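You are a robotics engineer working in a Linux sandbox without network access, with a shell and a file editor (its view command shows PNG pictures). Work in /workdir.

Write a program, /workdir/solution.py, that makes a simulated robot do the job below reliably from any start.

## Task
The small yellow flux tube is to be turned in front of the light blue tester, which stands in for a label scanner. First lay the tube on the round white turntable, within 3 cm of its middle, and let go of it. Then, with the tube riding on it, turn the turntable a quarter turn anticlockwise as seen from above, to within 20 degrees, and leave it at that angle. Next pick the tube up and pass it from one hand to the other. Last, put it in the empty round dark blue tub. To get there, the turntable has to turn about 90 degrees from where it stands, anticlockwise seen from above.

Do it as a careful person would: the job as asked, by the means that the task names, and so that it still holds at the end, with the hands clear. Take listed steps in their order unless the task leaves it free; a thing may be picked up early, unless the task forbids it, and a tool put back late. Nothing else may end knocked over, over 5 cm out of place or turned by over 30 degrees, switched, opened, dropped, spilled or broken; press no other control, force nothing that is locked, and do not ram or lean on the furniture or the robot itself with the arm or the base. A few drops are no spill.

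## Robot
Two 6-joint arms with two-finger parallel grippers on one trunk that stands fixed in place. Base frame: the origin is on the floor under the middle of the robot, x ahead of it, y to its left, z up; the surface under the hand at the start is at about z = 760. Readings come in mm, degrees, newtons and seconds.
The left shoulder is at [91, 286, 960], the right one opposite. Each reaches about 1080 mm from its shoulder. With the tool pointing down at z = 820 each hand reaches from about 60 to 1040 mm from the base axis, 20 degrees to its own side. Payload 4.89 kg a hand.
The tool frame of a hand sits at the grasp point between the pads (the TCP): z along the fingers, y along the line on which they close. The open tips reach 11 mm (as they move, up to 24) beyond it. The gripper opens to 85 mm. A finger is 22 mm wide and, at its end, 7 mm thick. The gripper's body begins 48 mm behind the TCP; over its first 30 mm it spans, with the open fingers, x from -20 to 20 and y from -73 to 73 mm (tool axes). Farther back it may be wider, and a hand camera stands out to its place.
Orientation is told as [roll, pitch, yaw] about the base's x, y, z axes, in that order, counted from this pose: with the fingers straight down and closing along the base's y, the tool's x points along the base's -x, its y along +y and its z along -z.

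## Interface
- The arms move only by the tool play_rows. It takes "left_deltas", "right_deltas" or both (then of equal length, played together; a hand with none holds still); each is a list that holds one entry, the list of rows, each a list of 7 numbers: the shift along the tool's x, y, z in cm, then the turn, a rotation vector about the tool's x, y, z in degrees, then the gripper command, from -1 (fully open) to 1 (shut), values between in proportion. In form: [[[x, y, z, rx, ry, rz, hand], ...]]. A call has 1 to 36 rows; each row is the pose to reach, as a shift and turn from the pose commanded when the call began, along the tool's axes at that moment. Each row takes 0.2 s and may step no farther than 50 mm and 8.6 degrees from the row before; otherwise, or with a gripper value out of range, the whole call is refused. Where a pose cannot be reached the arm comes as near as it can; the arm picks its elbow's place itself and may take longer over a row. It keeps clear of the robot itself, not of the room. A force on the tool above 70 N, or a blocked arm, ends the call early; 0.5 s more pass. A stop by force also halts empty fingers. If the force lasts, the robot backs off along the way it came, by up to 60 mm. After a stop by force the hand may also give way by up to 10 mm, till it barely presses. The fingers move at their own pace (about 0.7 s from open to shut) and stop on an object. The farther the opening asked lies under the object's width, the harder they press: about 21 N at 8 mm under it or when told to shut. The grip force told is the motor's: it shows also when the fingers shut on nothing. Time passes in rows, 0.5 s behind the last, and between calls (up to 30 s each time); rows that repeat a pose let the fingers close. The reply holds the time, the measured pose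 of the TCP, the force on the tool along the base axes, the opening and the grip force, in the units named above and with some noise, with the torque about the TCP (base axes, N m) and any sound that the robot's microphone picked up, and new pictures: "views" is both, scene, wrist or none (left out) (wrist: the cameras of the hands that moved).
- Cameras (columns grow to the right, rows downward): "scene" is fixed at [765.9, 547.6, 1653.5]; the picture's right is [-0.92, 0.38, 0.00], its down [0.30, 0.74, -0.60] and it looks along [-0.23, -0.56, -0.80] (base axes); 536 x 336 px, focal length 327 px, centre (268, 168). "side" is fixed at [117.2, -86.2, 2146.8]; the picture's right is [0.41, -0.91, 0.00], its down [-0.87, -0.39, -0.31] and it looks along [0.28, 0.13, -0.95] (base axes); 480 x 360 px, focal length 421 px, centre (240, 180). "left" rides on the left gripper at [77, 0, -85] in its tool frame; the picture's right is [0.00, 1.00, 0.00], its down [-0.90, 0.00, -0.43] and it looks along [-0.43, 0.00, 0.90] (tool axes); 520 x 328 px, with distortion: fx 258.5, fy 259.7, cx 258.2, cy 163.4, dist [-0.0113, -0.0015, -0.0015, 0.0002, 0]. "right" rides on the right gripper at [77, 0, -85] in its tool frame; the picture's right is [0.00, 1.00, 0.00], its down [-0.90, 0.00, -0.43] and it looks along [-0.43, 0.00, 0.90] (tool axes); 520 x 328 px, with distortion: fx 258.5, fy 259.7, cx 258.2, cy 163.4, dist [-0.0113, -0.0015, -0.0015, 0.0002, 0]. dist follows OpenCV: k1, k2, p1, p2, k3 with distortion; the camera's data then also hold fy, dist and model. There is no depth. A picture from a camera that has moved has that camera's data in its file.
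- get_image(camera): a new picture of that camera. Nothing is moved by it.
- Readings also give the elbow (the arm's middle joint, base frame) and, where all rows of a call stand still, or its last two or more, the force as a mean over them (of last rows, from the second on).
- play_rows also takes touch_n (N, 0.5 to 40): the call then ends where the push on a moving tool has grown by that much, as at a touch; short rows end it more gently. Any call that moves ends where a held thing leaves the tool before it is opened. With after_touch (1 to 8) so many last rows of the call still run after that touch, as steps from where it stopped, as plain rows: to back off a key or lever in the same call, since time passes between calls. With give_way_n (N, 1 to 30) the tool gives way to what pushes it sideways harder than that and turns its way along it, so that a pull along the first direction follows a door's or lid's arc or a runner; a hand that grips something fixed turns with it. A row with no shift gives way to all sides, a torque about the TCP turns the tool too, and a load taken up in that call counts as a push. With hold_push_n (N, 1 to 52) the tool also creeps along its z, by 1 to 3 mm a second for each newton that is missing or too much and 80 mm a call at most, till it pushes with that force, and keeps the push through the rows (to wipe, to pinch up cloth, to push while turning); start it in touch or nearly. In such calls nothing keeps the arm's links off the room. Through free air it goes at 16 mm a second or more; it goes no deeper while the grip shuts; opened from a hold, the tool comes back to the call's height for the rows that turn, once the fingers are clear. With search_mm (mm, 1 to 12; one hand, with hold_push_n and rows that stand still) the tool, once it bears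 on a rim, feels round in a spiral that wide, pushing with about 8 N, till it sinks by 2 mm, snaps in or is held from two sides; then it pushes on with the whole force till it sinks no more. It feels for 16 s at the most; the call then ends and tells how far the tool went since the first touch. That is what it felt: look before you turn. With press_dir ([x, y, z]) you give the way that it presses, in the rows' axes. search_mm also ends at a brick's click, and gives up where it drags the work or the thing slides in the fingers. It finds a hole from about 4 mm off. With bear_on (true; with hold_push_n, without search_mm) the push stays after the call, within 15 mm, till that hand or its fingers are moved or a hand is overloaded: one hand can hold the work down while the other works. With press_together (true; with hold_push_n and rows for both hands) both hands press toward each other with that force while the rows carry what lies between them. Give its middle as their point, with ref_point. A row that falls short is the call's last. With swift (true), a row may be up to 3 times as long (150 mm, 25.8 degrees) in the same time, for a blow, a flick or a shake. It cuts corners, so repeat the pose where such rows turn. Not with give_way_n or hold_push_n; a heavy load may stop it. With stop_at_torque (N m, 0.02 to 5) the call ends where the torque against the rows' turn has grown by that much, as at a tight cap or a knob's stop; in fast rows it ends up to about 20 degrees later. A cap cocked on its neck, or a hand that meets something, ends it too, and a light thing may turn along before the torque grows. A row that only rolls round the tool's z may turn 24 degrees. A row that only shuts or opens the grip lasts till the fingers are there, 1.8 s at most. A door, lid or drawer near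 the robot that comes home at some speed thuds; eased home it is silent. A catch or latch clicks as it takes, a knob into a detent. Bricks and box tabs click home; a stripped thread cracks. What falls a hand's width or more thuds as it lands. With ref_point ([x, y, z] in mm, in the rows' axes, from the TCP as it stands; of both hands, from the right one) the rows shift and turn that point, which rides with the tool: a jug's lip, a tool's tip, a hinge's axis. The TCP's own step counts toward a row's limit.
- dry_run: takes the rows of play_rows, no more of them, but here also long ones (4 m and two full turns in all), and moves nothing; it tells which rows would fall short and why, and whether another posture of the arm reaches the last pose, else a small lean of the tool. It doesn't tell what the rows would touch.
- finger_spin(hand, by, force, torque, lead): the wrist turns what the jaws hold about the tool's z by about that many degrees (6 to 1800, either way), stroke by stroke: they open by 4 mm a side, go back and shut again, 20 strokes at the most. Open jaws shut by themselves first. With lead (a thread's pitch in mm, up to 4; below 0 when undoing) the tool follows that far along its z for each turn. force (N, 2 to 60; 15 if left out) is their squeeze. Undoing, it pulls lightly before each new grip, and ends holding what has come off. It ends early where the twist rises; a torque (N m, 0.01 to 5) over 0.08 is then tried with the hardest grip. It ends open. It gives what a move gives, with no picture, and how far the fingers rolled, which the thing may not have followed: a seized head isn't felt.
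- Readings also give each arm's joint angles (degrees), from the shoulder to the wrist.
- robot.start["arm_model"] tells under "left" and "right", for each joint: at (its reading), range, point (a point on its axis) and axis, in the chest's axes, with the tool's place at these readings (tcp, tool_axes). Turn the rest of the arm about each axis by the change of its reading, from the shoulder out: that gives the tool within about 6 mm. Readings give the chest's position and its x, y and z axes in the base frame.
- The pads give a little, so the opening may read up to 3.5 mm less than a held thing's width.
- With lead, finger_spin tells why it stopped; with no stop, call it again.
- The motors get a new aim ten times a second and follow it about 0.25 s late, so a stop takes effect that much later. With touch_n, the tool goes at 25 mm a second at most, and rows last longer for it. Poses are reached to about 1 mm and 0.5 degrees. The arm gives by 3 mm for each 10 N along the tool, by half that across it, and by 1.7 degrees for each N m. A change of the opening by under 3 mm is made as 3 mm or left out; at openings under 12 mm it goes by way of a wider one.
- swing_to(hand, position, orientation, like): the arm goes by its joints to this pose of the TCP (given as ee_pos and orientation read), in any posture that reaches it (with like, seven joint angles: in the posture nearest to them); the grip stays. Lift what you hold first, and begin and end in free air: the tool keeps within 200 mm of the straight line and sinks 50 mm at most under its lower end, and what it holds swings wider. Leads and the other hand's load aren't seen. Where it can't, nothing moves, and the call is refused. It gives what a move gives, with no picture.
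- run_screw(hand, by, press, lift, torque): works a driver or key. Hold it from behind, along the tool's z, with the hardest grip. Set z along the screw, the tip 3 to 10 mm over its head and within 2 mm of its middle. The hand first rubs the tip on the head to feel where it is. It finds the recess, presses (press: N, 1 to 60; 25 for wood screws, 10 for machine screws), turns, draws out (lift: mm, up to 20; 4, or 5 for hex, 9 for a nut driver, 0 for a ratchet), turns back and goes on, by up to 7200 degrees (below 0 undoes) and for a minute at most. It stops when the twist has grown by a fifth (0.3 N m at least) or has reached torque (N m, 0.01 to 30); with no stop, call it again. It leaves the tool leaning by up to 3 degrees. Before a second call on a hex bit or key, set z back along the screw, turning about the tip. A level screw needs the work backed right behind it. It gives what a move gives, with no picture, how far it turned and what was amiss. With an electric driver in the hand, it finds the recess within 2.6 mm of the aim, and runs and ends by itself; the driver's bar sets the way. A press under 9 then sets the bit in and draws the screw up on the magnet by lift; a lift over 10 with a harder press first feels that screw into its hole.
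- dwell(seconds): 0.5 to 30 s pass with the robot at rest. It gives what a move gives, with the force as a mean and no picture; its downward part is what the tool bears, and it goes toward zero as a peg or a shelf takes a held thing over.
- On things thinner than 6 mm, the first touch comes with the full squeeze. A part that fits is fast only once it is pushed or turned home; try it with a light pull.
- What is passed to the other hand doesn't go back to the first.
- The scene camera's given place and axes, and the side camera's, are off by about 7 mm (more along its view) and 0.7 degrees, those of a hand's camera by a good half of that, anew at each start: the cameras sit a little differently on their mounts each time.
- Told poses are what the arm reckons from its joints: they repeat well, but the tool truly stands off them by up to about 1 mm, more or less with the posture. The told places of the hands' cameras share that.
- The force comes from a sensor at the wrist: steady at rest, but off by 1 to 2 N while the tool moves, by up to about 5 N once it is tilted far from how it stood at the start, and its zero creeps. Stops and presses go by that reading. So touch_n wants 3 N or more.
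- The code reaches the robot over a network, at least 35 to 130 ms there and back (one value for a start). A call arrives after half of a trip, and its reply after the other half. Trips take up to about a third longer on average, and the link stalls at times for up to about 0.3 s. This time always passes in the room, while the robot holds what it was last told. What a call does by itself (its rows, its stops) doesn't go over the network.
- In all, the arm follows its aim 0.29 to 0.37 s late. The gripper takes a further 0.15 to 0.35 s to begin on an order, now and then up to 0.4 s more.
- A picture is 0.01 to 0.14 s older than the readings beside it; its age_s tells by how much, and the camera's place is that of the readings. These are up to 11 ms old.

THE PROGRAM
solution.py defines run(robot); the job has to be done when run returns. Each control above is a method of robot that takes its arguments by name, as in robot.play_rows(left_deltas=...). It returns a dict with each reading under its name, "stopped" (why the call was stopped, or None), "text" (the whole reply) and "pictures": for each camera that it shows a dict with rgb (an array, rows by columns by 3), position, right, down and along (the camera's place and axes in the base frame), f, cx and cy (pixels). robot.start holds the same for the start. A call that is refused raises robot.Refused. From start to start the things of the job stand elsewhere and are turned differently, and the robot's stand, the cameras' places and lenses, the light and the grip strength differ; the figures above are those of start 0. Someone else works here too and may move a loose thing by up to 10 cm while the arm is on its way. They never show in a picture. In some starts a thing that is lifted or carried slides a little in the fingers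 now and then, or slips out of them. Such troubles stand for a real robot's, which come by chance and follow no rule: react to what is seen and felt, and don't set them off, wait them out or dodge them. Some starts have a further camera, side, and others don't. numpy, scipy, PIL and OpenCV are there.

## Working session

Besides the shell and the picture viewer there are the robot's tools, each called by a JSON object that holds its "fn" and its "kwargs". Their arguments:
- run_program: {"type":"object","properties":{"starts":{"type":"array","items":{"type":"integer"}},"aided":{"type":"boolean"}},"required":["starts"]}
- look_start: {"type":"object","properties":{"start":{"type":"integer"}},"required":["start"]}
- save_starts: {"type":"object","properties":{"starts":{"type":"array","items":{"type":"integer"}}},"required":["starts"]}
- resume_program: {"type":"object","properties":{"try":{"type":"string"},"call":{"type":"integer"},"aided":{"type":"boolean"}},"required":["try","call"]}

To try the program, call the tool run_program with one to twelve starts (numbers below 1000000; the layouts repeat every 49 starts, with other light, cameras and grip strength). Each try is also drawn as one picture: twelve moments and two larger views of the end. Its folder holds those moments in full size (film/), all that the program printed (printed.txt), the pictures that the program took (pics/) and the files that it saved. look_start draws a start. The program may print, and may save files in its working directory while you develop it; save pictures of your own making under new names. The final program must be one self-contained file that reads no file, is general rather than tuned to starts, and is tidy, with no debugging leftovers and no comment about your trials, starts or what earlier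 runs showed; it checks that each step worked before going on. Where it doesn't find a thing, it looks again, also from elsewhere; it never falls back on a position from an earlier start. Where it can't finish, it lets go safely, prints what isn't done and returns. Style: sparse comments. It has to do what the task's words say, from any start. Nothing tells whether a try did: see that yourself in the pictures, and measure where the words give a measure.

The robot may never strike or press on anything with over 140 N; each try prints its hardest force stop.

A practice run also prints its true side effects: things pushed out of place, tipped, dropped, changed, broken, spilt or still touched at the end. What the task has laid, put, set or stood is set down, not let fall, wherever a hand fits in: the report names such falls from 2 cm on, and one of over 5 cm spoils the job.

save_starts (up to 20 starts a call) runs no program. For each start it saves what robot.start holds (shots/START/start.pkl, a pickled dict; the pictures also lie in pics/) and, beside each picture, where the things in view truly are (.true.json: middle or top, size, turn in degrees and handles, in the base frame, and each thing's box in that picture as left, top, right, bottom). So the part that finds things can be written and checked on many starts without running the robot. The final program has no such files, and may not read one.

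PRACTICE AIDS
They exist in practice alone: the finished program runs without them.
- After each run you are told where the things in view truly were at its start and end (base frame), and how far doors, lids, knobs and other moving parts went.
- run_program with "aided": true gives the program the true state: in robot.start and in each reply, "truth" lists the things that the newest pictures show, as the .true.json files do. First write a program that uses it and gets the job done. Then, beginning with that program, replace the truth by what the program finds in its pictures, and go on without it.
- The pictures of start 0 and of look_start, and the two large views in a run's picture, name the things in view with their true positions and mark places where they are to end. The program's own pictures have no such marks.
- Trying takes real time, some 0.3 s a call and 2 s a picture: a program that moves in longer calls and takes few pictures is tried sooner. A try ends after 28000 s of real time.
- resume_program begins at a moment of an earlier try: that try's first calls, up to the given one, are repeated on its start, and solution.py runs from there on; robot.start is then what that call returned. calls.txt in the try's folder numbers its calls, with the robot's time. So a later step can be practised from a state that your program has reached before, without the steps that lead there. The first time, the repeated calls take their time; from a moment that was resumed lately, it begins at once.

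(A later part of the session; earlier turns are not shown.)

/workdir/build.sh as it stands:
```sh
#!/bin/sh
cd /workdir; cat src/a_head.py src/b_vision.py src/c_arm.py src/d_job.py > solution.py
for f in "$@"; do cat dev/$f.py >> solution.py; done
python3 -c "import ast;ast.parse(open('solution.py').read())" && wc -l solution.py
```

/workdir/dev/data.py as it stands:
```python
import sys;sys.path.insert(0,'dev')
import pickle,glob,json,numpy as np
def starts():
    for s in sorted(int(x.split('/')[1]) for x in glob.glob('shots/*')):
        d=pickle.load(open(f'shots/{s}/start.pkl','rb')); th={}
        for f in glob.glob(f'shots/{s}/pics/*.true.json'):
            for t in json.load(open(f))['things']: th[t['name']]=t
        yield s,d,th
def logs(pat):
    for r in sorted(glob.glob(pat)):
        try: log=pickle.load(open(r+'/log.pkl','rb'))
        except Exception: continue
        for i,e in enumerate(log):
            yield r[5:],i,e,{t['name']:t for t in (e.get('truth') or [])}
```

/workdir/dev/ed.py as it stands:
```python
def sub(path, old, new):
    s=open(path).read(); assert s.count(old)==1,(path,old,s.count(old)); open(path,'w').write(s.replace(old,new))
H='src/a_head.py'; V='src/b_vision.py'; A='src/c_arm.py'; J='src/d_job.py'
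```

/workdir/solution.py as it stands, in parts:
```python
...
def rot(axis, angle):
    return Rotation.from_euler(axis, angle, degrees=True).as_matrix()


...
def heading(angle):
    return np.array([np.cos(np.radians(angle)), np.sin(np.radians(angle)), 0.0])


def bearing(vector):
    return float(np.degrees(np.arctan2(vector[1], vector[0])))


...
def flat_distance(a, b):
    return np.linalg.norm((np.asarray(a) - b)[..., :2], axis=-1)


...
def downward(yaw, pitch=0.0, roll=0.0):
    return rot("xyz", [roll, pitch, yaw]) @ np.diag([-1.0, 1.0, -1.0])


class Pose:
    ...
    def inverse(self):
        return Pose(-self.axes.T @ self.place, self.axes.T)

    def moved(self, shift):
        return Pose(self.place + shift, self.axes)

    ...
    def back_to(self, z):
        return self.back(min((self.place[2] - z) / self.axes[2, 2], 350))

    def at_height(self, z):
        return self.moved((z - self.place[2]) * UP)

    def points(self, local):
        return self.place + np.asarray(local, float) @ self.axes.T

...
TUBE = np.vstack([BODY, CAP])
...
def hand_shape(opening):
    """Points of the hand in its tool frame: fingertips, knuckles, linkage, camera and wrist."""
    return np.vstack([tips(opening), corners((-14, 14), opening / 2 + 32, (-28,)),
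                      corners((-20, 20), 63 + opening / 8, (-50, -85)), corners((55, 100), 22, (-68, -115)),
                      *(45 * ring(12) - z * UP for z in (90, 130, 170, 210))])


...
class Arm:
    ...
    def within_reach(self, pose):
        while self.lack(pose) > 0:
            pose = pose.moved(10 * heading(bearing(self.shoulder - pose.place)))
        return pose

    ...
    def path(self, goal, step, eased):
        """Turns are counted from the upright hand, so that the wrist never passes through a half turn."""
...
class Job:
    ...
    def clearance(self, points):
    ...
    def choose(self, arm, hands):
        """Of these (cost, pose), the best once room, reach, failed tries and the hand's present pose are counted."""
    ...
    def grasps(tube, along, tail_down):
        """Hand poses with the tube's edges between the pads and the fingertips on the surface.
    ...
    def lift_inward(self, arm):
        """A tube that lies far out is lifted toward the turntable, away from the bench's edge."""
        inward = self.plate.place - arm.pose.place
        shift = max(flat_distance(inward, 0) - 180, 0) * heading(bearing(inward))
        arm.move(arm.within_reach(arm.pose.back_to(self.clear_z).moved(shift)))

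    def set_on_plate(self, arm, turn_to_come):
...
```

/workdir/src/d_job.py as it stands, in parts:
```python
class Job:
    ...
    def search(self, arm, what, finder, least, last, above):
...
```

{"fn": "run_program", "kwargs": {"starts": [81,82,83,84,85,86,87,88,89,90,91,92]}}

```text
start 81: the program ran to its end; ended at 171 s after 83 calls; force stops 0; side effects: none; picture: runs/026_start81/film.png
truly, at the start (base frame, mm): yellow flux tube middle [811.0, 404.0, 767.0], turned -45.0 degrees; turntable plate top [792.0, 127.0, 912.0], turned -135.0 degrees; turntable middle [792.0, 127.0, 906.0], turned to 0.0 degrees (shut 0.0, open 360.0); dark blue tub middle [391.0, -50.0, 803.0], turned -40.0 degrees; red test probe middle [503.0, -219.0, 769.0], turned 135.0 degrees
truly, at the end (base frame, mm): yellow flux tube middle [389.0, -46.0, 769.0], turned 170.0 degrees; turntable plate top [792.0, 127.0, 912.0], turned -46.0 degrees; turntable middle [792.0, 127.0, 906.0], turned to 89.4 degrees (shut 0.0, open 360.0); dark blue tub middle [391.0, -50.0, 803.0], turned -40.0 degrees; red test probe middle [503.0, -219.0, 769.0], turned 135.0 degrees; probe lead middle [683.0, -339.0, 764.0]; test voltage dial middle [792.0, -403.0, 820.0], turned to 0.0 degrees (shut 0.0, open 100.0); turntable base middle [792.0, 127.0, 895.0], turned -135.0 degrees
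truly, parts that move: turntable turns from 0 (shut) to 360 (open) degrees: 0 at the start, -0.2 to 89.4 on the way, 89.4 at the end; test voltage dial turns from 0 (shut) to 100 (open) degrees: 0 at the start, 0 to 0 on the way, 0 at the end; coil tester power key slides from 0 (shut) to 2 (open) mm: -0 at the start, -0 to -0 on the way, -0 at the end; coil tester test key slides from 0 (shut) to 2 (open) mm: -0 at the start, -0 to -0 on the way, -0 at the end
Trying again: the tube slipped out of the left hand.
Done: the turntable was turned by 89 degrees and the tube is in the tub.

start 82: the program ran to its end; ended at 141 s after 70 calls; force stops 0; side effects: none; picture: runs/026_start82/film.png
truly, at the start (base frame, mm): yellow flux tube middle [735.0, 334.0, 767.0], turned -45.0 degrees; turntable plate top [757.0, 92.0, 912.0], turned -135.0 degrees; turntable middle [757.0, 92.0, 906.0], turned to 0.0 degrees (shut 0.0, open 360.0); dark blue tub middle [388.0, -127.0, 803.0], turned 61.0 degrees; red test probe middle [467.0, -254.0, 769.0], turned 135.0 degrees; unwound stator core middle [757.0, 92.0, 825.0], turned -135.0 degrees
truly, at the end (base frame, mm): yellow flux tube middle [385.0, -115.0, 769.0], turned 180.0 degrees; turntable plate top [757.0, 92.0, 912.0], turned -48.0 degrees; turntable middle [757.0, 92.0, 906.0], turned to 86.6 degrees (shut 0.0, open 360.0); dark blue tub middle [389.0, -127.0, 803.0], turned 61.0 degrees; red test probe middle [467.0, -254.0, 769.0], turned 135.0 degrees; probe lead middle [648.0, -374.0, 764.0]; test voltage dial middle [757.0, -439.0, 820.0], turned to 0.0 degrees (shut 0.0, open 100.0); turntable base middle [757.0, 92.0, 895.0], turned -135.0 degrees
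truly, parts that move: turntable turns from 0 (shut) to 360 (open) degrees: 0 at the start, -0.1 to 86.6 on the way, 86.6 at the end; test voltage dial turns from 0 (shut) to 100 (open) degrees: 0 at the start, 0 to 0 on the way, 0 at the end; coil tester power key slides from 0 (shut) to 2 (open) mm: -0 at the start, -0 to -0 on the way, -0 at the end; coil tester test key slides from 0 (shut) to 2 (open) mm: -0 at the start, -0 to -0 on the way, -0 at the end
Done: the turntable was turned by 87 degrees and the tube is in the tub.

start 83: the program ran to its end; ended at 149 s after 70 calls; force stops 0; side effects: none; picture: runs/026_start83/film.png
truly, at the start (base frame, mm): yellow flux tube middle [910.0, 291.0, 767.0], turned -45.0 degrees; turntable plate top [792.0, 127.0, 912.0], turned -135.0 degrees; turntable middle [792.0, 127.0, 906.0], turned to 0.0 degrees (shut 0.0, open 360.0); dark blue tub middle [390.0, -64.0, 803.0], turned 87.0 degrees; red test probe middle [503.0, -219.0, 769.0], turned 135.0 degrees
truly, at the end (base frame, mm): yellow flux tube middle [384.0, -66.0, 769.0], turned -176.0 degrees; turntable plate top [792.0, 127.0, 912.0], turned -48.0 degrees; turntable middle [792.0, 127.0, 906.0], turned to 87.1 degrees (shut 0.0, open 360.0); dark blue tub middle [390.0, -64.0, 803.0], turned 87.0 degrees; red test probe middle [503.0, -219.0, 769.0], turned 135.0 degrees; probe lead middle [683.0, -339.0, 764.0]; test voltage dial middle [792.0, -403.0, 820.0], turned to 0.0 degrees (shut 0.0, open 100.0); turntable base middle [792.0, 127.0, 895.0], turned -135.0 degrees
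truly, parts that move: turntable turns from 0 (shut) to 360 (open) degrees: 0 at the start, -0.1 to 87.1 on the way, 87.1 at the end; test voltage dial turns from 0 (shut) to 100 (open) degrees: 0 at the start, 0 to 0 on the way, 0 at the end; coil tester power key slides from 0 (shut) to 2 (open) mm: -0 at the start, -0 to -0 on the way, -0 at the end; coil tester test key slides from 0 (shut) to 2 (open) mm: -0 at the start, -0 to -0 on the way, -0 at the end
Done: the turntable was turned by 87 degrees and the tube is in the tub.

start 84: the program ran to its end; ended at 201 s after 97 calls; force stops 0; side effects: none; picture: runs/026_start84/film.png
truly, at the start (base frame, mm): yellow flux tube middle [822.0, 259.0, 767.0], turned -45.0 degrees; turntable plate top [792.0, 57.0, 912.0], turned -135.0 degrees; turntable middle [792.0, 57.0, 906.0], turned to 0.0 degrees (shut 0.0, open 360.0); dark blue tub middle [388.0, -119.0, 803.0], turned 6.0 degrees; red test probe middle [503.0, -290.0, 769.0], turned 135.0 degrees; unwound stator core middle [792.0, 57.0, 825.0], turned -135.0 degrees; earth lead middle [800.0, -252.0, 766.0]
truly, at the end (base frame, mm): yellow flux tube middle [385.0, -120.0, 769.0], turned -168.0 degrees; turntable plate top [792.0, 57.0, 912.0], turned -48.0 degrees; turntable middle [792.0, 57.0, 906.0], turned to 86.5 degrees (shut 0.0, open 360.0); dark blue tub middle [389.0, -119.0, 803.0], turned 6.0 degrees; red test probe middle [503.0, -290.0, 769.0], turned 135.0 degrees; probe lead middle [683.0, -409.0, 764.0]
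truly, parts that move: turntable turns from 0 (shut) to 360 (open) degrees: 0 at the start, -0.1 to 86.5 on the way, 86.5 at the end; coil tester power key slides from 0 (shut) to 2 (open) mm: -0 at the start, -0 to -0 on the way, -0 at the end; coil tester test key slides from 0 (shut) to 2 (open) mm: -0 at the start, -0 to -0 on the way, -0 at the end
Trying again: the tube slipped out of the left hand.
Trying again: the tube slipped out of the left hand.
Done: the turntable was turned by 87 degrees and the tube is in the tub.

start 85: the program ran to its end; ended at 152 s after 70 calls; force stops 0; side effects: none; picture: runs/026_start85/film.png
truly, at the start (base frame, mm): yellow flux tube middle [821.0, 298.0, 767.0], turned -45.0 degrees; turntable plate top [792.0, 57.0, 912.0], turned -135.0 degrees; turntable middle [792.0, 57.0, 906.0], turned to 0.0 degrees (shut 0.0, open 360.0); dark blue tub middle [409.0, -103.0, 803.0], turned 43.0 degrees; red test probe middle [503.0, -290.0, 769.0], turned 135.0 degrees; turntable base middle [792.0, 57.0, 895.0], turned -135.0 degrees
truly, at the end (base frame, mm): yellow flux tube middle [410.0, -92.0, 773.0], turned 159.0 degrees; turntable plate top [792.0, 57.0, 912.0], turned -46.0 degrees; turntable middle [792.0, 57.0, 906.0], turned to 89.0 degrees (shut 0.0, open 360.0); dark blue tub middle [409.0, -103.0, 803.0], turned 43.0 degrees; red test probe middle [503.0, -290.0, 769.0], turned 135.0 degrees; probe lead middle [683.0, -410.0, 764.0]
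truly, parts that move: turntable turns from 0 (shut) to 360 (open) degrees: 0 at the start, -0.1 to 89 on the way, 89 at the end; coil tester power key slides from 0 (shut) to 2 (open) mm: -0 at the start, -0 to -0 on the way, -0 at the end; coil tester test key slides from 0 (shut) to 2 (open) mm: -0 at the start, -0 to -0 on the way, -0 at the end
Done: the turntable was turned by 88 degrees and the tube is in the tub.

start 86: the program ran to its end; ended at 141 s after 70 calls; force stops 0; side effects: none; picture: runs/026_start86/film.png
truly, at the start (base frame, mm): yellow flux tube middle [842.0, 251.0, 767.0], turned -45.0 degrees; turntable plate top [792.0, 57.0, 912.0], turned -135.0 degrees; turntable middle [792.0, 57.0, 906.0], turned to 0.0 degrees (shut 0.0, open 360.0); dark blue tub middle [422.0, -86.0, 803.0], turned -148.0 degrees
truly, at the end (base frame, mm): yellow flux tube middle [417.0, -76.0, 769.0], turned -176.0 degrees; turntable plate top [792.0, 57.0, 912.0], turned -49.0 degrees; turntable middle [792.0, 57.0, 906.0], turned to 86.0 degrees (shut 0.0, open 360.0); dark blue tub middle [423.0, -86.0, 803.0], turned -148.0 degrees; red test probe middle [503.0, -290.0, 769.0], turned 135.0 degrees; probe lead middle [683.0, -410.0, 764.0]
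truly, parts that move: turntable turns from 0 (shut) to 360 (open) degrees: 0 at the start, -0.1 to 86 on the way, 86 at the end; coil tester power key slides from 0 (shut) to 2 (open) mm: -0 at the start, -0 to -0 on the way, -0 at the end; coil tester test key slides from 0 (shut) to 2 (open) mm: -0 at the start, -0 to -0 on the way, -0 at the end
Done: the turntable was turned by 86 degrees and the tube is in the tub.

start 87: the program ran to its end; ended at 158 s after 74 calls; force stops 0; side effects: none; picture: runs/026_start87/film.png
truly, at the start (base frame, mm): yellow flux tube middle [721.0, 379.0, 767.0], turned -45.0 degrees; turntable plate top [721.0, 127.0, 912.0], turned -135.0 degrees; turntable middle [721.0, 127.0, 906.0], turned to 0.0 degrees (shut 0.0, open 360.0); dark blue tub middle [306.0, -61.0, 803.0], turned 51.0 degrees; red test probe middle [432.0, -219.0, 769.0], turned 135.0 degrees; unwound stator core middle [721.0, 127.0, 825.0], turned -135.0 degrees; earth lead middle [729.0, -182.0, 766.0]; coil tester test key middle [836.0, -83.0, 796.0], slid to -0.0 (shut 0.0, open 2.0); probe lead middle [612.0, -339.0, 764.0]; coil tester power key middle [869.0, -49.0, 796.0], slid to -0.0 (shut 0.0, open 2.0); test voltage dial middle [721.0, -403.0, 820.0], turned to 0.0 degrees (shut 0.0, open 100.0); insulation tester power key middle [795.0, -343.0, 797.0], slid to -0.0 (shut 0.0, open 2.0)
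truly, at the end (base frame, mm): yellow flux tube middle [311.0, -64.0, 769.0], turned 114.0 degrees; turntable plate top [721.0, 127.0, 912.0], turned -46.0 degrees; turntable middle [721.0, 127.0, 906.0], turned to 89.2 degrees (shut 0.0, open 360.0); dark blue tub middle [307.0, -61.0, 803.0], turned 51.0 degrees; red test probe middle [432.0, -219.0, 769.0], turned 135.0 degrees; probe lead middle [612.0, -339.0, 764.0]; turntable base middle [721.0, 127.0, 895.0], turned -135.0 degrees; high voltage key middle [767.0, -371.0, 797.0], slid to -0.0 (shut 0.0, open 2.0); unwound stator core middle [721.0, 127.0, 825.0], turned -135.0 degrees; insulation tester power key middle [795.0, -343.0, 797.0], slid to -0.0 (shut 0.0, open 2.0); earth lead middle [729.0, -182.0, 766.0]
truly, parts that move: turntable turns from 0 (shut) to 360 (open) degrees: 0 at the start, -0.2 to 89.2 on the way, 89.2 at the end; coil tester test key slides from 0 (shut) to 2 (open) mm: -0 at the start, -0 to -0 on the way, -0 at the end; coil tester power key slides from 0 (shut) to 2 (open) mm: -0 at the start, -0 to -0 on the way, -0 at the end; test voltage dial turns from 0 (shut) to 100 (open) degrees: 0 at the start, 0 to 0 on the way, 0 at the end; insulation tester power key slides from 0 (shut) to 2 (open) mm: -0 at the start, -0 to -0 on the way, -0 at the end; high voltage key slides from 0 (shut) to 2 (open) mm: -0 at the start, -0 to -0 on the way, -0 at the end
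Done: the turntable was turned by 89 degrees and the tube is in the tub.

start 88: the program ran to its end; ended at 144 s after 70 calls; force stops 0; side effects: none; picture: runs/026_start88/film.png
truly, at the start (base frame, mm): yellow flux tube middle [778.0, 327.0, 767.0], turned -45.0 degrees; turntable plate top [757.0, 92.0, 912.0], turned -135.0 degrees; turntable middle [757.0, 92.0, 906.0], turned to 0.0 degrees (shut 0.0, open 360.0); dark blue tub middle [374.0, -132.0, 803.0], turned -97.0 degrees; red test probe middle [467.0, -254.0, 769.0], turned 135.0 degrees; unwound stator core middle [757.0, 92.0, 825.0], turned -135.0 degrees
truly, at the end (base frame, mm): yellow flux tube middle [370.0, -125.0, 769.0], turned 178.0 degrees; turntable plate top [757.0, 92.0, 912.0], turned -47.0 degrees; turntable middle [757.0, 92.0, 906.0], turned to 87.8 degrees (shut 0.0, open 360.0); dark blue tub middle [374.0, -132.0, 803.0], turned -97.0 degrees; red test probe middle [467.0, -254.0, 769.0], turned 135.0 degrees; probe lead middle [648.0, -374.0, 764.0]; test voltage dial middle [757.0, -439.0, 820.0], turned to 0.0 degrees (shut 0.0, open 100.0); turntable base middle [757.0, 92.0, 895.0], turned -135.0 degrees
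truly, parts that move: turntable turns from 0 (shut) to 360 (open) degrees: 0 at the start, -0.1 to 87.8 on the way, 87.8 at the end; test voltage dial turns from 0 (shut) to 100 (open) degrees: 0 at the start, 0 to 0 on the way, 0 at the end; coil tester power key slides from 0 (shut) to 2 (open) mm: -0 at the start, -0 to -0 on the way, -0 at the end; coil tester test key slides from 0 (shut) to 2 (open) mm: -0 at the start, -0 to -0 on the way, -0 at the end
Done: the turntable was turned by 87 degrees and the tube is in the tub.

start 89: the program ran to its end; ended at 147 s after 71 calls; force stops 0; side effects: none; picture: runs/026_start89/film.png
truly, at the start (base frame, mm): yellow flux tube middle [879.0, 254.0, 767.0], turned -45.0 degrees; turntable plate top [757.0, 92.0, 912.0], turned -135.0 degrees; turntable middle [757.0, 92.0, 906.0], turned to 0.0 degrees (shut 0.0, open 360.0); dark blue tub middle [465.0, -135.0, 803.0], turned -33.0 degrees; red test probe middle [467.0, -254.0, 769.0], turned 135.0 degrees; earth lead middle [764.0, -217.0, 766.0]; probe lead middle [648.0, -374.0, 764.0]; unwound stator core middle [757.0, 92.0, 825.0], turned -135.0 degrees
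truly, at the end (base frame, mm): yellow flux tube middle [463.0, -124.0, 769.0], turned 168.0 degrees; turntable plate top [757.0, 92.0, 912.0], turned -48.0 degrees; turntable middle [757.0, 92.0, 906.0], turned to 87.2 degrees (shut 0.0, open 360.0); dark blue tub middle [465.0, -135.0, 803.0], turned -33.0 degrees; red test probe middle [467.0, -254.0, 769.0], turned 135.0 degrees; probe lead middle [648.0, -374.0, 764.0]; test voltage dial middle [757.0, -439.0, 820.0], turned to 0.0 degrees (shut 0.0, open 100.0); turntable base middle [757.0, 92.0, 895.0], turned -135.0 degrees
truly, parts that move: turntable turns from 0 (shut) to 360 (open) degrees: 0 at the start, -0.1 to 87.2 on the way, 87.2 at the end; test voltage dial turns from 0 (shut) to 100 (open) degrees: 0 at the start, 0 to 0 on the way, 0 at the end; coil tester power key slides from 0 (shut) to 2 (open) mm: -0 at the start, -0 to -0 on the way, -0 at the end; coil tester test key slides from 0 (shut) to 2 (open) mm: -0 at the start, -0 to -0 on the way, -0 at the end; high voltage key slides from 0 (shut) to 2 (open) mm: -0 at the start, -0 to -0 on the way, -0 at the end; insulation tester power key slides from 0 (shut) to 2 (open) mm: -0 at the start, -0 to -0 on the way, -0 at the end
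Done: the turntable was turned by 87 degrees and the tube is in the tub.

start 90: the program ran to its end; ended at 171 s after 84 calls; force stops 0; side effects: none; picture: runs/026_start90/film.png
truly, at the start (base frame, mm): yellow flux tube middle [809.0, 334.0, 767.0], turned -45.0 degrees; turntable plate top [757.0, 163.0, 912.0], turned -135.0 degrees; turntable middle [757.0, 163.0, 906.0], turned to 0.0 degrees (shut 0.0, open 360.0); dark blue tub middle [404.0, -20.0, 803.0], turned 105.0 degrees; red test probe middle [467.0, -184.0, 769.0], turned 135.0 degrees; unwound stator core middle [757.0, 163.0, 825.0], turned -135.0 degrees; earth lead middle [764.0, -146.0, 766.0]; coil tester test key middle [871.0, -48.0, 796.0], slid to -0.0 (shut 0.0, open 2.0); probe lead middle [648.0, -304.0, 764.0]
truly, at the end (base frame, mm): yellow flux tube middle [410.0, -17.0, 769.0], turned -174.0 degrees; turntable plate top [757.0, 163.0, 912.0], turned -46.0 degrees; turntable middle [757.0, 163.0, 906.0], turned to 89.1 degrees (shut 0.0, open 360.0); dark blue tub middle [405.0, -20.0, 803.0], turned 105.0 degrees; red test probe middle [467.0, -184.0, 769.0], turned 135.0 degrees; probe lead middle [648.0, -304.0, 764.0]; turntable base middle [757.0, 163.0, 895.0], turned -135.0 degrees; test voltage dial middle [757.0, -368.0, 820.0], turned to 0.0 degrees (shut 0.0, open 100.0); unwound stator core middle [757.0, 163.0, 825.0], turned -135.0 degrees
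truly, parts that move: turntable turns from 0 (shut) to 360 (open) degrees: 0 at the start, -0.1 to 89.1 on the way, 89.1 at the end; coil tester test key slides from 0 (shut) to 2 (open) mm: -0 at the start, -0 to -0 on the way, -0 at the end; test voltage dial turns from 0 (shut) to 100 (open) degrees: 0 at the start, 0 to 0 on the way, 0 at the end; high voltage key slides from 0 (shut) to 2 (open) mm: -0 at the start, -0 to -0 on the way, -0 at the end; coil tester power key slides from 0 (shut) to 2 (open) mm: -0 at the start, -0 to -0 on the way, -0 at the end
Trying again: the tube slipped out of the left hand.
Done: the turntable was turned by 89 degrees and the tube is in the tub.

start 91: the program ran to its end; ended at 186 s after 82 calls; force stops 0; side effects: none; picture: runs/026_start91/film.png
truly, at the start (base frame, mm): yellow flux tube middle [853.0, 335.0, 767.0], turned -45.0 degrees; turntable plate top [757.0, 163.0, 912.0], turned -135.0 degrees; turntable middle [757.0, 163.0, 906.0], turned to 0.0 degrees (shut 0.0, open 360.0); dark blue tub middle [362.0, 8.0, 803.0], turned 40.0 degrees; red test probe middle [467.0, -184.0, 769.0], turned 135.0 degrees; unwound stator core middle [757.0, 163.0, 825.0], turned -135.0 degrees
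truly, at the end (base frame, mm): yellow flux tube middle [367.0, 10.0, 769.0], turned 175.0 degrees; turntable plate top [757.0, 163.0, 912.0], turned -49.0 degrees; turntable middle [757.0, 163.0, 906.0], turned to 85.9 degrees (shut 0.0, open 360.0); dark blue tub middle [363.0, 9.0, 803.0], turned 40.0 degrees; red test probe middle [467.0, -184.0, 769.0], turned 135.0 degrees; probe lead middle [648.0, -304.0, 764.0]; turntable base middle [757.0, 163.0, 895.0], turned -135.0 degrees; test voltage dial middle [757.0, -368.0, 820.0], turned to 0.0 degrees (shut 0.0, open 100.0); unwound stator core middle [757.0, 163.0, 825.0], turned -135.0 degrees; high voltage key middle [802.0, -336.0, 797.0], slid to -0.0 (shut 0.0, open 2.0)
truly, parts that move: turntable turns from 0 (shut) to 360 (open) degrees: 0 at the start, -0.1 to 85.9 on the way, 85.9 at the end; test voltage dial turns from 0 (shut) to 100 (open) degrees: 0 at the start, 0 to 0 on the way, 0 at the end; coil tester power key slides from 0 (shut) to 2 (open) mm: -0 at the start, -0 to -0 on the way, -0 at the end; coil tester test key slides from 0 (shut) to 2 (open) mm: -0 at the start, -0 to -0 on the way, -0 at the end; high voltage key slides from 0 (shut) to 2 (open) mm: -0 at the start, -0 to -0 on the way, -0 at the end
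Trying again: the left hand missed the tube.
Done: the turntable was turned by 86 degrees and the tube is in the tub.

start 92: the program ran to its end; ended at 211 s after 95 calls; force stops 0; side effects: none; picture: runs/026_start92/film.png
truly, at the start (base frame, mm): yellow flux tube middle [784.0, 380.0, 767.0], turned -45.0 degrees; turntable plate top [792.0, 127.0, 912.0], turned -135.0 degrees; turntable middle [792.0, 127.0, 906.0], turned to 0.0 degrees (shut 0.0, open 360.0); dark blue tub middle [401.0, -39.0, 803.0], turned -7.0 degrees; red test probe middle [503.0, -219.0, 769.0], turned 135.0 degrees; unwound stator core middle [792.0, 127.0, 825.0], turned -135.0 degrees; earth lead middle [800.0, -182.0, 766.0]; probe lead middle [683.0, -339.0, 764.0]
truly, at the end (base frame, mm): yellow flux tube middle [400.0, -34.0, 769.0], turned 176.0 degrees; turntable plate top [792.0, 127.0, 912.0], turned -48.0 degrees; turntable middle [792.0, 127.0, 906.0], turned to 87.1 degrees (shut 0.0, open 360.0); dark blue tub middle [401.0, -39.0, 803.0], turned -7.0 degrees; red test probe middle [503.0, -219.0, 769.0], turned 135.0 degrees; probe lead middle [683.0, -339.0, 764.0]; test voltage dial middle [792.0, -403.0, 820.0], turned to 0.0 degrees (shut 0.0, open 100.0); turntable base middle [792.0, 127.0, 895.0], turned -135.0 degrees
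truly, parts that move: turntable turns from 0 (shut) to 360 (open) degrees: 0 at the start, 0 to 87.1 on the way, 87.1 at the end; test voltage dial turns from 0 (shut) to 100 (open) degrees: 0 at the start, 0 to 0 on the way, 0 at the end; coil tester power key slides from 0 (shut) to 2 (open) mm: -0 at the start, -0 to -0 on the way, -0 at the end; coil tester test key slides from 0 (shut) to 2 (open) mm: -0 at the start, -0 to -0 on the way, -0 at the end
Trying again: the left hand missed the tube.
Trying again: the tube slipped out of the left hand.
Done: the turntable was turned by 87 degrees and the tube is in the tub.
```

```bash
cd /workdir && python3 dev/sum.py 'runs/026*'
```

```text
026_start81 mv8 [call 18] STOP stopped in row 7 (left hand): the held thing left the tool; the commanded pose is now move left P[805.6,309.7,991.5][180,0,135] !! Trouble('the tube slipped out of the left hand') drag90 l[-3,1,4]p-4 tubT832.9 op=20.4 tubmv10 | 0.45:0.83 0.75:1 0.7:1 0.55:0.86 0.6:1 0.33:0.61 0.3:0.53
026_start82 mv6 drag90 l[-3,1,5]p-4 r[1,-1,7]p0 tubT834.9 op=20.0 tubmv16 | 0.45:0.82 0.75:0.99 0.7:0.99 0.55:0.82 0.6:0.98 0.33:0.64 0.3:0.6
026_start83 mv5 drag90 tubT830.4 op=20.2 tubmv25 | 0.45:0.83 0.75:0.99 0.7:0.99 0.55:0.85 0.6:0.99 0.33:0.6 0.3:0.61
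026_start84 mv16 [call 18] STOP stopped in row 7 (left hand): the held thing left the tool; the commanded pose is now move left P[819.3,238.0,991.8][180,0,135] !! Trouble('the tube slipped out of the left hand') [call 31] STOP stopped in row 6 (left hand): the held thing left the tool; the commanded pose is now move left P[796.9,239.9,991.8][180,0,146] !! Trouble('the tube slipped out of the left hand') drag90 l[-3,-1,5]p-3 r[1,0,10]p0 tubT835.4 op=20.0 tubmv6 | 0.45:0.81 0.75:1 0.7:1 0.55:0.67 0.6:0.9 0.33:0.7 0.3:0.63
026_start85 mv15 drag90 r[0,8,3]p-1 tubT833.3 op=20.0 tubmv1 | 0.45:0.74 0.75:0.99 0.7:0.94 0.55:0.87 0.6:0.93 0.33:0.58 0.3:0.54
026_start86 mv7 l[5,1,-2]p-5 drag90 l[-4,-1,5]p-3 r[3,0,8]p0 tubT834.8 op=19.6 tubmv9 | 0.45:0.8 0.75:1 0.7:1 0.55:0.92 0.6:1 0.33:0.68 0.3:0.64
026_start87 mv66 drag90 r[4,7,7]p0 tubT833.3 op=20.5 tubmv16 | 0.45:0.79 0.75:0.99 0.7:0.99 0.55:0.87 0.6:0.97 0.33:0.63 0.3:0.57
026_start88 mv6 drag90 tubT832.4 op=19.6 tubmv5 | 0.45:0.67 0.75:1 0.7:0.99 0.55:0.85 0.6:0.99 0.33:0.7 0.3:0.66
026_start89 mv11 drag90 l[-4,0,5]p-4 tubT833.0 op=20.5 tubmv13 | 0.45:0.68 0.75:1 0.7:0.97 0.55:0.88 0.6:0.99 0.33:0.61 0.3:0.59
026_start90 mv12 [call 18] STOP stopped in row 5 (left hand): the held thing left the tool; the commanded pose is now move left P[769.1,374.5,996.7][-180,15,135] !! Trouble('the tube slipped out of the left hand') drag90 r[7,-7,-5]p1 tubT830.2 op=20.0 tubmv9 | 0.45:0.6 0.75:1 0.7:1 0.55:0.88 0.6:0.99 0.33:0.71 0.3:0.58
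026_start91 mv7 drag90 r[4,1,2]p0 tubT835.0 op=20.0 tubmv10 | 0.45:0.74 0.75:0.94 0.7:0.97 0.55:0.85 0.6:0.96 0.33:0.64 0.3:0.62
026_start92 mv8 [call 30] STOP stopped in row 7 (left hand): the held thing left the tool; the commanded pose is now move left P[839.1,305.8,991.9][-180,0,142] !! Trouble('the tube slipped out of the left hand') drag90 l[-3,0,5]p-3 r[2,4,6]p0 tubT835.1 op=19.8 tubmv8 | 0.45:0.82 0.75:0.99 0.7:1 0.55:0.86 0.6:1 0.33:0.62 0.3:0.59
```

```bash
cd /workdir && python3 - <<'EOF'
import glob,re
for r in sorted(glob.glob('runs/026*')+glob.glob('runs/021*')):
    L=open(r+'/out.txt').read().split('\n')
    for i,l in enumerate(L):
        if l.startswith('drag_plate'): break
        if l.startswith('calibrate'):
            g=[x for x in L[:i] if x.startswith('grip left 0')][-1]
            print(r[9:],re.search(r'op=\S+ g=\S+',g)[0],L[i-1].split('-> ')[1],l.split()[2],'SLIP' if 'STOP' in L[i+1] else '')
EOF
```

```text
start1 op=18.5 g=43.7 P[4.2,-0.4,13.1][-180,-16,180]  761.09 
start64 op=18.4 g=32.5 P[4.2,-0.1,12.4][-178,-16,178]  761.17 
start67 op=18.4 g=25.6 P[4.4,1.5,22.6][-179,-16,-178]  761.00 
start71 op=18.5 g=32.1 P[3.7,2.6,12.4][180,-17,-177]  760.41 
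start73 op=18.8 g=22.3 P[3.0,0.4,16.0][-180,-2,-178]  760.65 SLIP
start73 op=18.8 g=21.6 P[3.8,-0.6,18.4][-178,-16,-180]  760.82 SLIP
start73 op=18.8 g=21.9 P[2.6,0.4,17.2][-179,-1,-179]  760.81 
start74 op=18.5 g=31.3 P[3.3,0.7,14.0][180,-4,-178]  760.68 
start75 op=18.4 g=28.6 P[3.9,-0.7,13.4][180,-1,179]  760.56 
start76 op=18.5 g=38.5 P[4.7,0.5,12.0][180,-1,180]  760.33 
start77 op=18.5 g=23.9 P[2.7,1.5,18.6][180,-2,-177]  761.06 
start78 op=18.4 g=29.1 P[2.6,-0.7,21.9][180,-2,179]  760.90 
start79 op=18.4 g=26.7 P[3.0,1.0,19.9][-180,-3,-178]  760.58 
start80 op=18.5 g=31.8 P[2.5,0.4,13.6][-180,-2,-179]  760.05 
start81 op=18.4 g=41.2 P[2.1,-0.3,20.8][-180,-2,180]  760.46 SLIP
start81 op=18.4 g=41.7 P[2.6,0.1,16.7][-180,-1,-180]  760.57 
start82 op=18.8 g=25.6 P[2.7,1.1,22.0][-180,-2,-178]  761.70 
start83 op=18.7 g=24.6 P[3.1,0.1,17.9][-180,0,-179]  760.28 
start84 op=18.5 g=29.8 P[2.7,-0.3,21.0][-180,-1,180]  760.75 SLIP
start84 op=18.7 g=29.6 P[1.8,-0.0,16.0][-179,2,180]  760.88 SLIP
start84 op=18.5 g=29.4 P[2.3,-0.3,16.7][-179,2,-179]  760.68 
start85 op=18.4 g=37.5 P[2.4,0.7,17.5][-179,-1,-180]  761.08 
start86 op=18.8 g=35.7 P[2.1,-0.1,18.8][-180,-1,-180]  761.18 
start87 op=18.4 g=30.7 P[2.7,-0.5,25.6][-180,-1,178]  760.77 
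start88 op=18.4 g=29.6 P[3.0,-0.0,10.7][180,-1,-179]  761.53 
start89 op=18.5 g=33.8 P[3.1,0.4,8.0][-180,-1,-179]  761.53 
start90 op=18.3 g=22.3 P[3.7,-0.0,17.2][180,-16,-179]  760.60 SLIP
start90 op=18.3 g=23.1 P[3.0,-0.3,16.6][-179,-1,-178]  760.63 
start91 op=18.8 g=32.9 P[1.4,0.1,18.4][-180,-2,-178]  760.58 
start92 op=18.6 g=43.0 P[3.1,-0.5,20.6][-180,-1,179]  760.75 SLIP
start92 op=18.6 g=42.5 P[3.9,0.2,16.9][-180,-1,180]  760.80 
```

```bash
cd /workdir && cat > dev/t_land.py <<'EOF'
import glob,re,sys,numpy as np
P=lambda s:np.array(eval(re.search(r'P(\[[^\]]*\])',s)[1]))
for r in sorted(sum((glob.glob(a) for a in sys.argv[1:]),[])):
    L=open(r+'/out.txt').read().split('\n'); o=[]
    for l in L:
        if l.startswith('approach') and 'tube=' in l and '!!' not in l:
            d=P(l.split('tube=')[1])-P(l.split('plate=')[1]); e=re.search(r'tube=P\[.*?\]\[(.*?)\]',l)[1].split(',')[2]
            if d[2]<-50: o.append(f"r{np.hypot(*d[:2]):.0f} e{232-d[:2]@[-.7071,.7071]:.0f} d{e}")
        if 'slipped' in l and l.startswith('move'): o.append('SLIP')
    if len(o)>1: print(r[9:],' | '.join(o))
EOF
python3 dev/t_land.py 'runs/026*' 'runs/021*' 'runs/023*'
```

```text
start73 r230 e95 d-45 | SLIP | r243 e76 d-35 | r151 e156 d-66 | SLIP | r170 e137 d-65
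start12 r225 e181 d-45 | SLIP
start13 r227 e85 d-45 | SLIP
start14 r253 e60 d-45 | SLIP
start15 r207 e211 d-45 | SLIP | r209 e192 d-45 | SLIP | r214 e173 d-44 | SLIP
start16 r211 e82 d-44 | r269 e108 d5 | SLIP
start81 r274 e48 d-46 | SLIP | r253 e54 d-50
start84 r201 e109 d-45 | SLIP | r235 e66 d-34 | SLIP | r229 e55 d-36
start90 r175 e146 d-45 | SLIP | r184 e130 d-45
start91 r193 e177 d-45 | r282 e122 d-37
start92 r251 e46 d-45 | r238 e107 d-38 | SLIP | r260 e75 d-35
```

```bash
cd /workdir && python3 - <<'EOF'
import sys;sys.path.insert(0,'dev')
from ed import *
sub(J,'''        """A tube that lies far out is lifted toward the turntable, away from the bench's edge."""
        inward = self.plate.place - arm.pose.place
        shift = max(flat_distance(inward, 0) - 180, 0) * heading(bearing(inward))
        arm.move(arm.within_reach(arm.pose.back_to(self.clear_z).moved(shift)))
''','''        """Where there is room, the tube rises toward a place beside the turntable, away from the bench's edge."""
        beside = self.plate.place + 190 * heading(bearing(self.plate.place - arm.shoulder) + 90)
        goal = arm.within_reach(Pose(beside, arm.pose.axes).at_height(self.clear_z))
        shape = np.vstack([hand_shape(arm.opening), arm.held.points(TUBE)])
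        swept = np.vstack([pose.points(shape) for pose in arm.path(goal, 10, False)])
        if flat_distance(goal.place, arm.pose.place) < 220 and self.clearance(swept) > 10:
            arm.move(goal)
''')
EOF
./build.sh trace && cat > dev/t_lift.py <<'EOF'
import sys;sys.path.insert(0,'dev');sys.path.insert(0,'.')
import pickle,numpy as np,itertools
import solution as S
from data import starts
class R: start=pickle.load(open('shots/0/start.pkl','rb'))
job=S.Job(R); arm=job.giver
class A(S.Arm):
    pose=None; opening=18.5
    def move(s,g): s.pose=g
arm.__class__=A
o=[]
for s,d,th in starts():
    p=th['turntable']['centre']; job.plate=S.Pose([p[0]+3,p[1]+4,911]); t=S.Pose(th['yellow flux tube']['centre'],S.rot('z',-45)); arm.asked=40
    arm.pose=S.Pose([700,300,1000],S.downward(0)); arm.pose=h=job.choose(arm,job.grasps(t,3,0)); arm.held=h.inverse()*t
    job.lift_inward(arm); e=lambda x:232-(x.place[:2]-p[:2])@[-.7071,.7071]
    o.append(f"{s}:e{e(t):.0f}>"+('-' if arm.pose is h else f"{e(arm.pose):.0f}r{S.flat_distance(arm.pose.place,p):.0f}"))
print(*o)
EOF
python3 dev/t_lift.py
```

```text
876 solution.py
0:e146>170r195 1:e162>166r195 2:e92>170r195 3:e73>162r195 4:e69>166r195 5:e93>162r195 6:e42>166r195 7:e71>155r195 8:e133>162r195 9:e111>170r195 10:e74>151r195 11:e147>166r195 12:e181>170r195 13:e86>155r195 14:e62>166r195 15:e212>170r195 16:e83>155r195 17:e125>166r195 18:e187>160r195 19:e193>162r195 20:e40>162r195 21:e138>166r195 22:e211>155r195 23:e105>155r195 24:e96>166r195 25:e58>166r195 26:e124>151r195 27:e136>166r195 28:e141>155r195 29:e125>162r195 30:e120>170r195 31:e146>166r195 32:e50>155r195 33:e45>166r195 34:e199>155r195 35:e110>170r195 36:e82>170r195 37:e130>170r195 38:e54>162r195 39:e81>166r195 40:e204>166r195 41:e148>151r195 42:e178>151r195 43:e47>155r195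 44:e136>166r195 45:e204>166r195 46:e200>170r195 47:e137>170r195 48:e195>155r195
```

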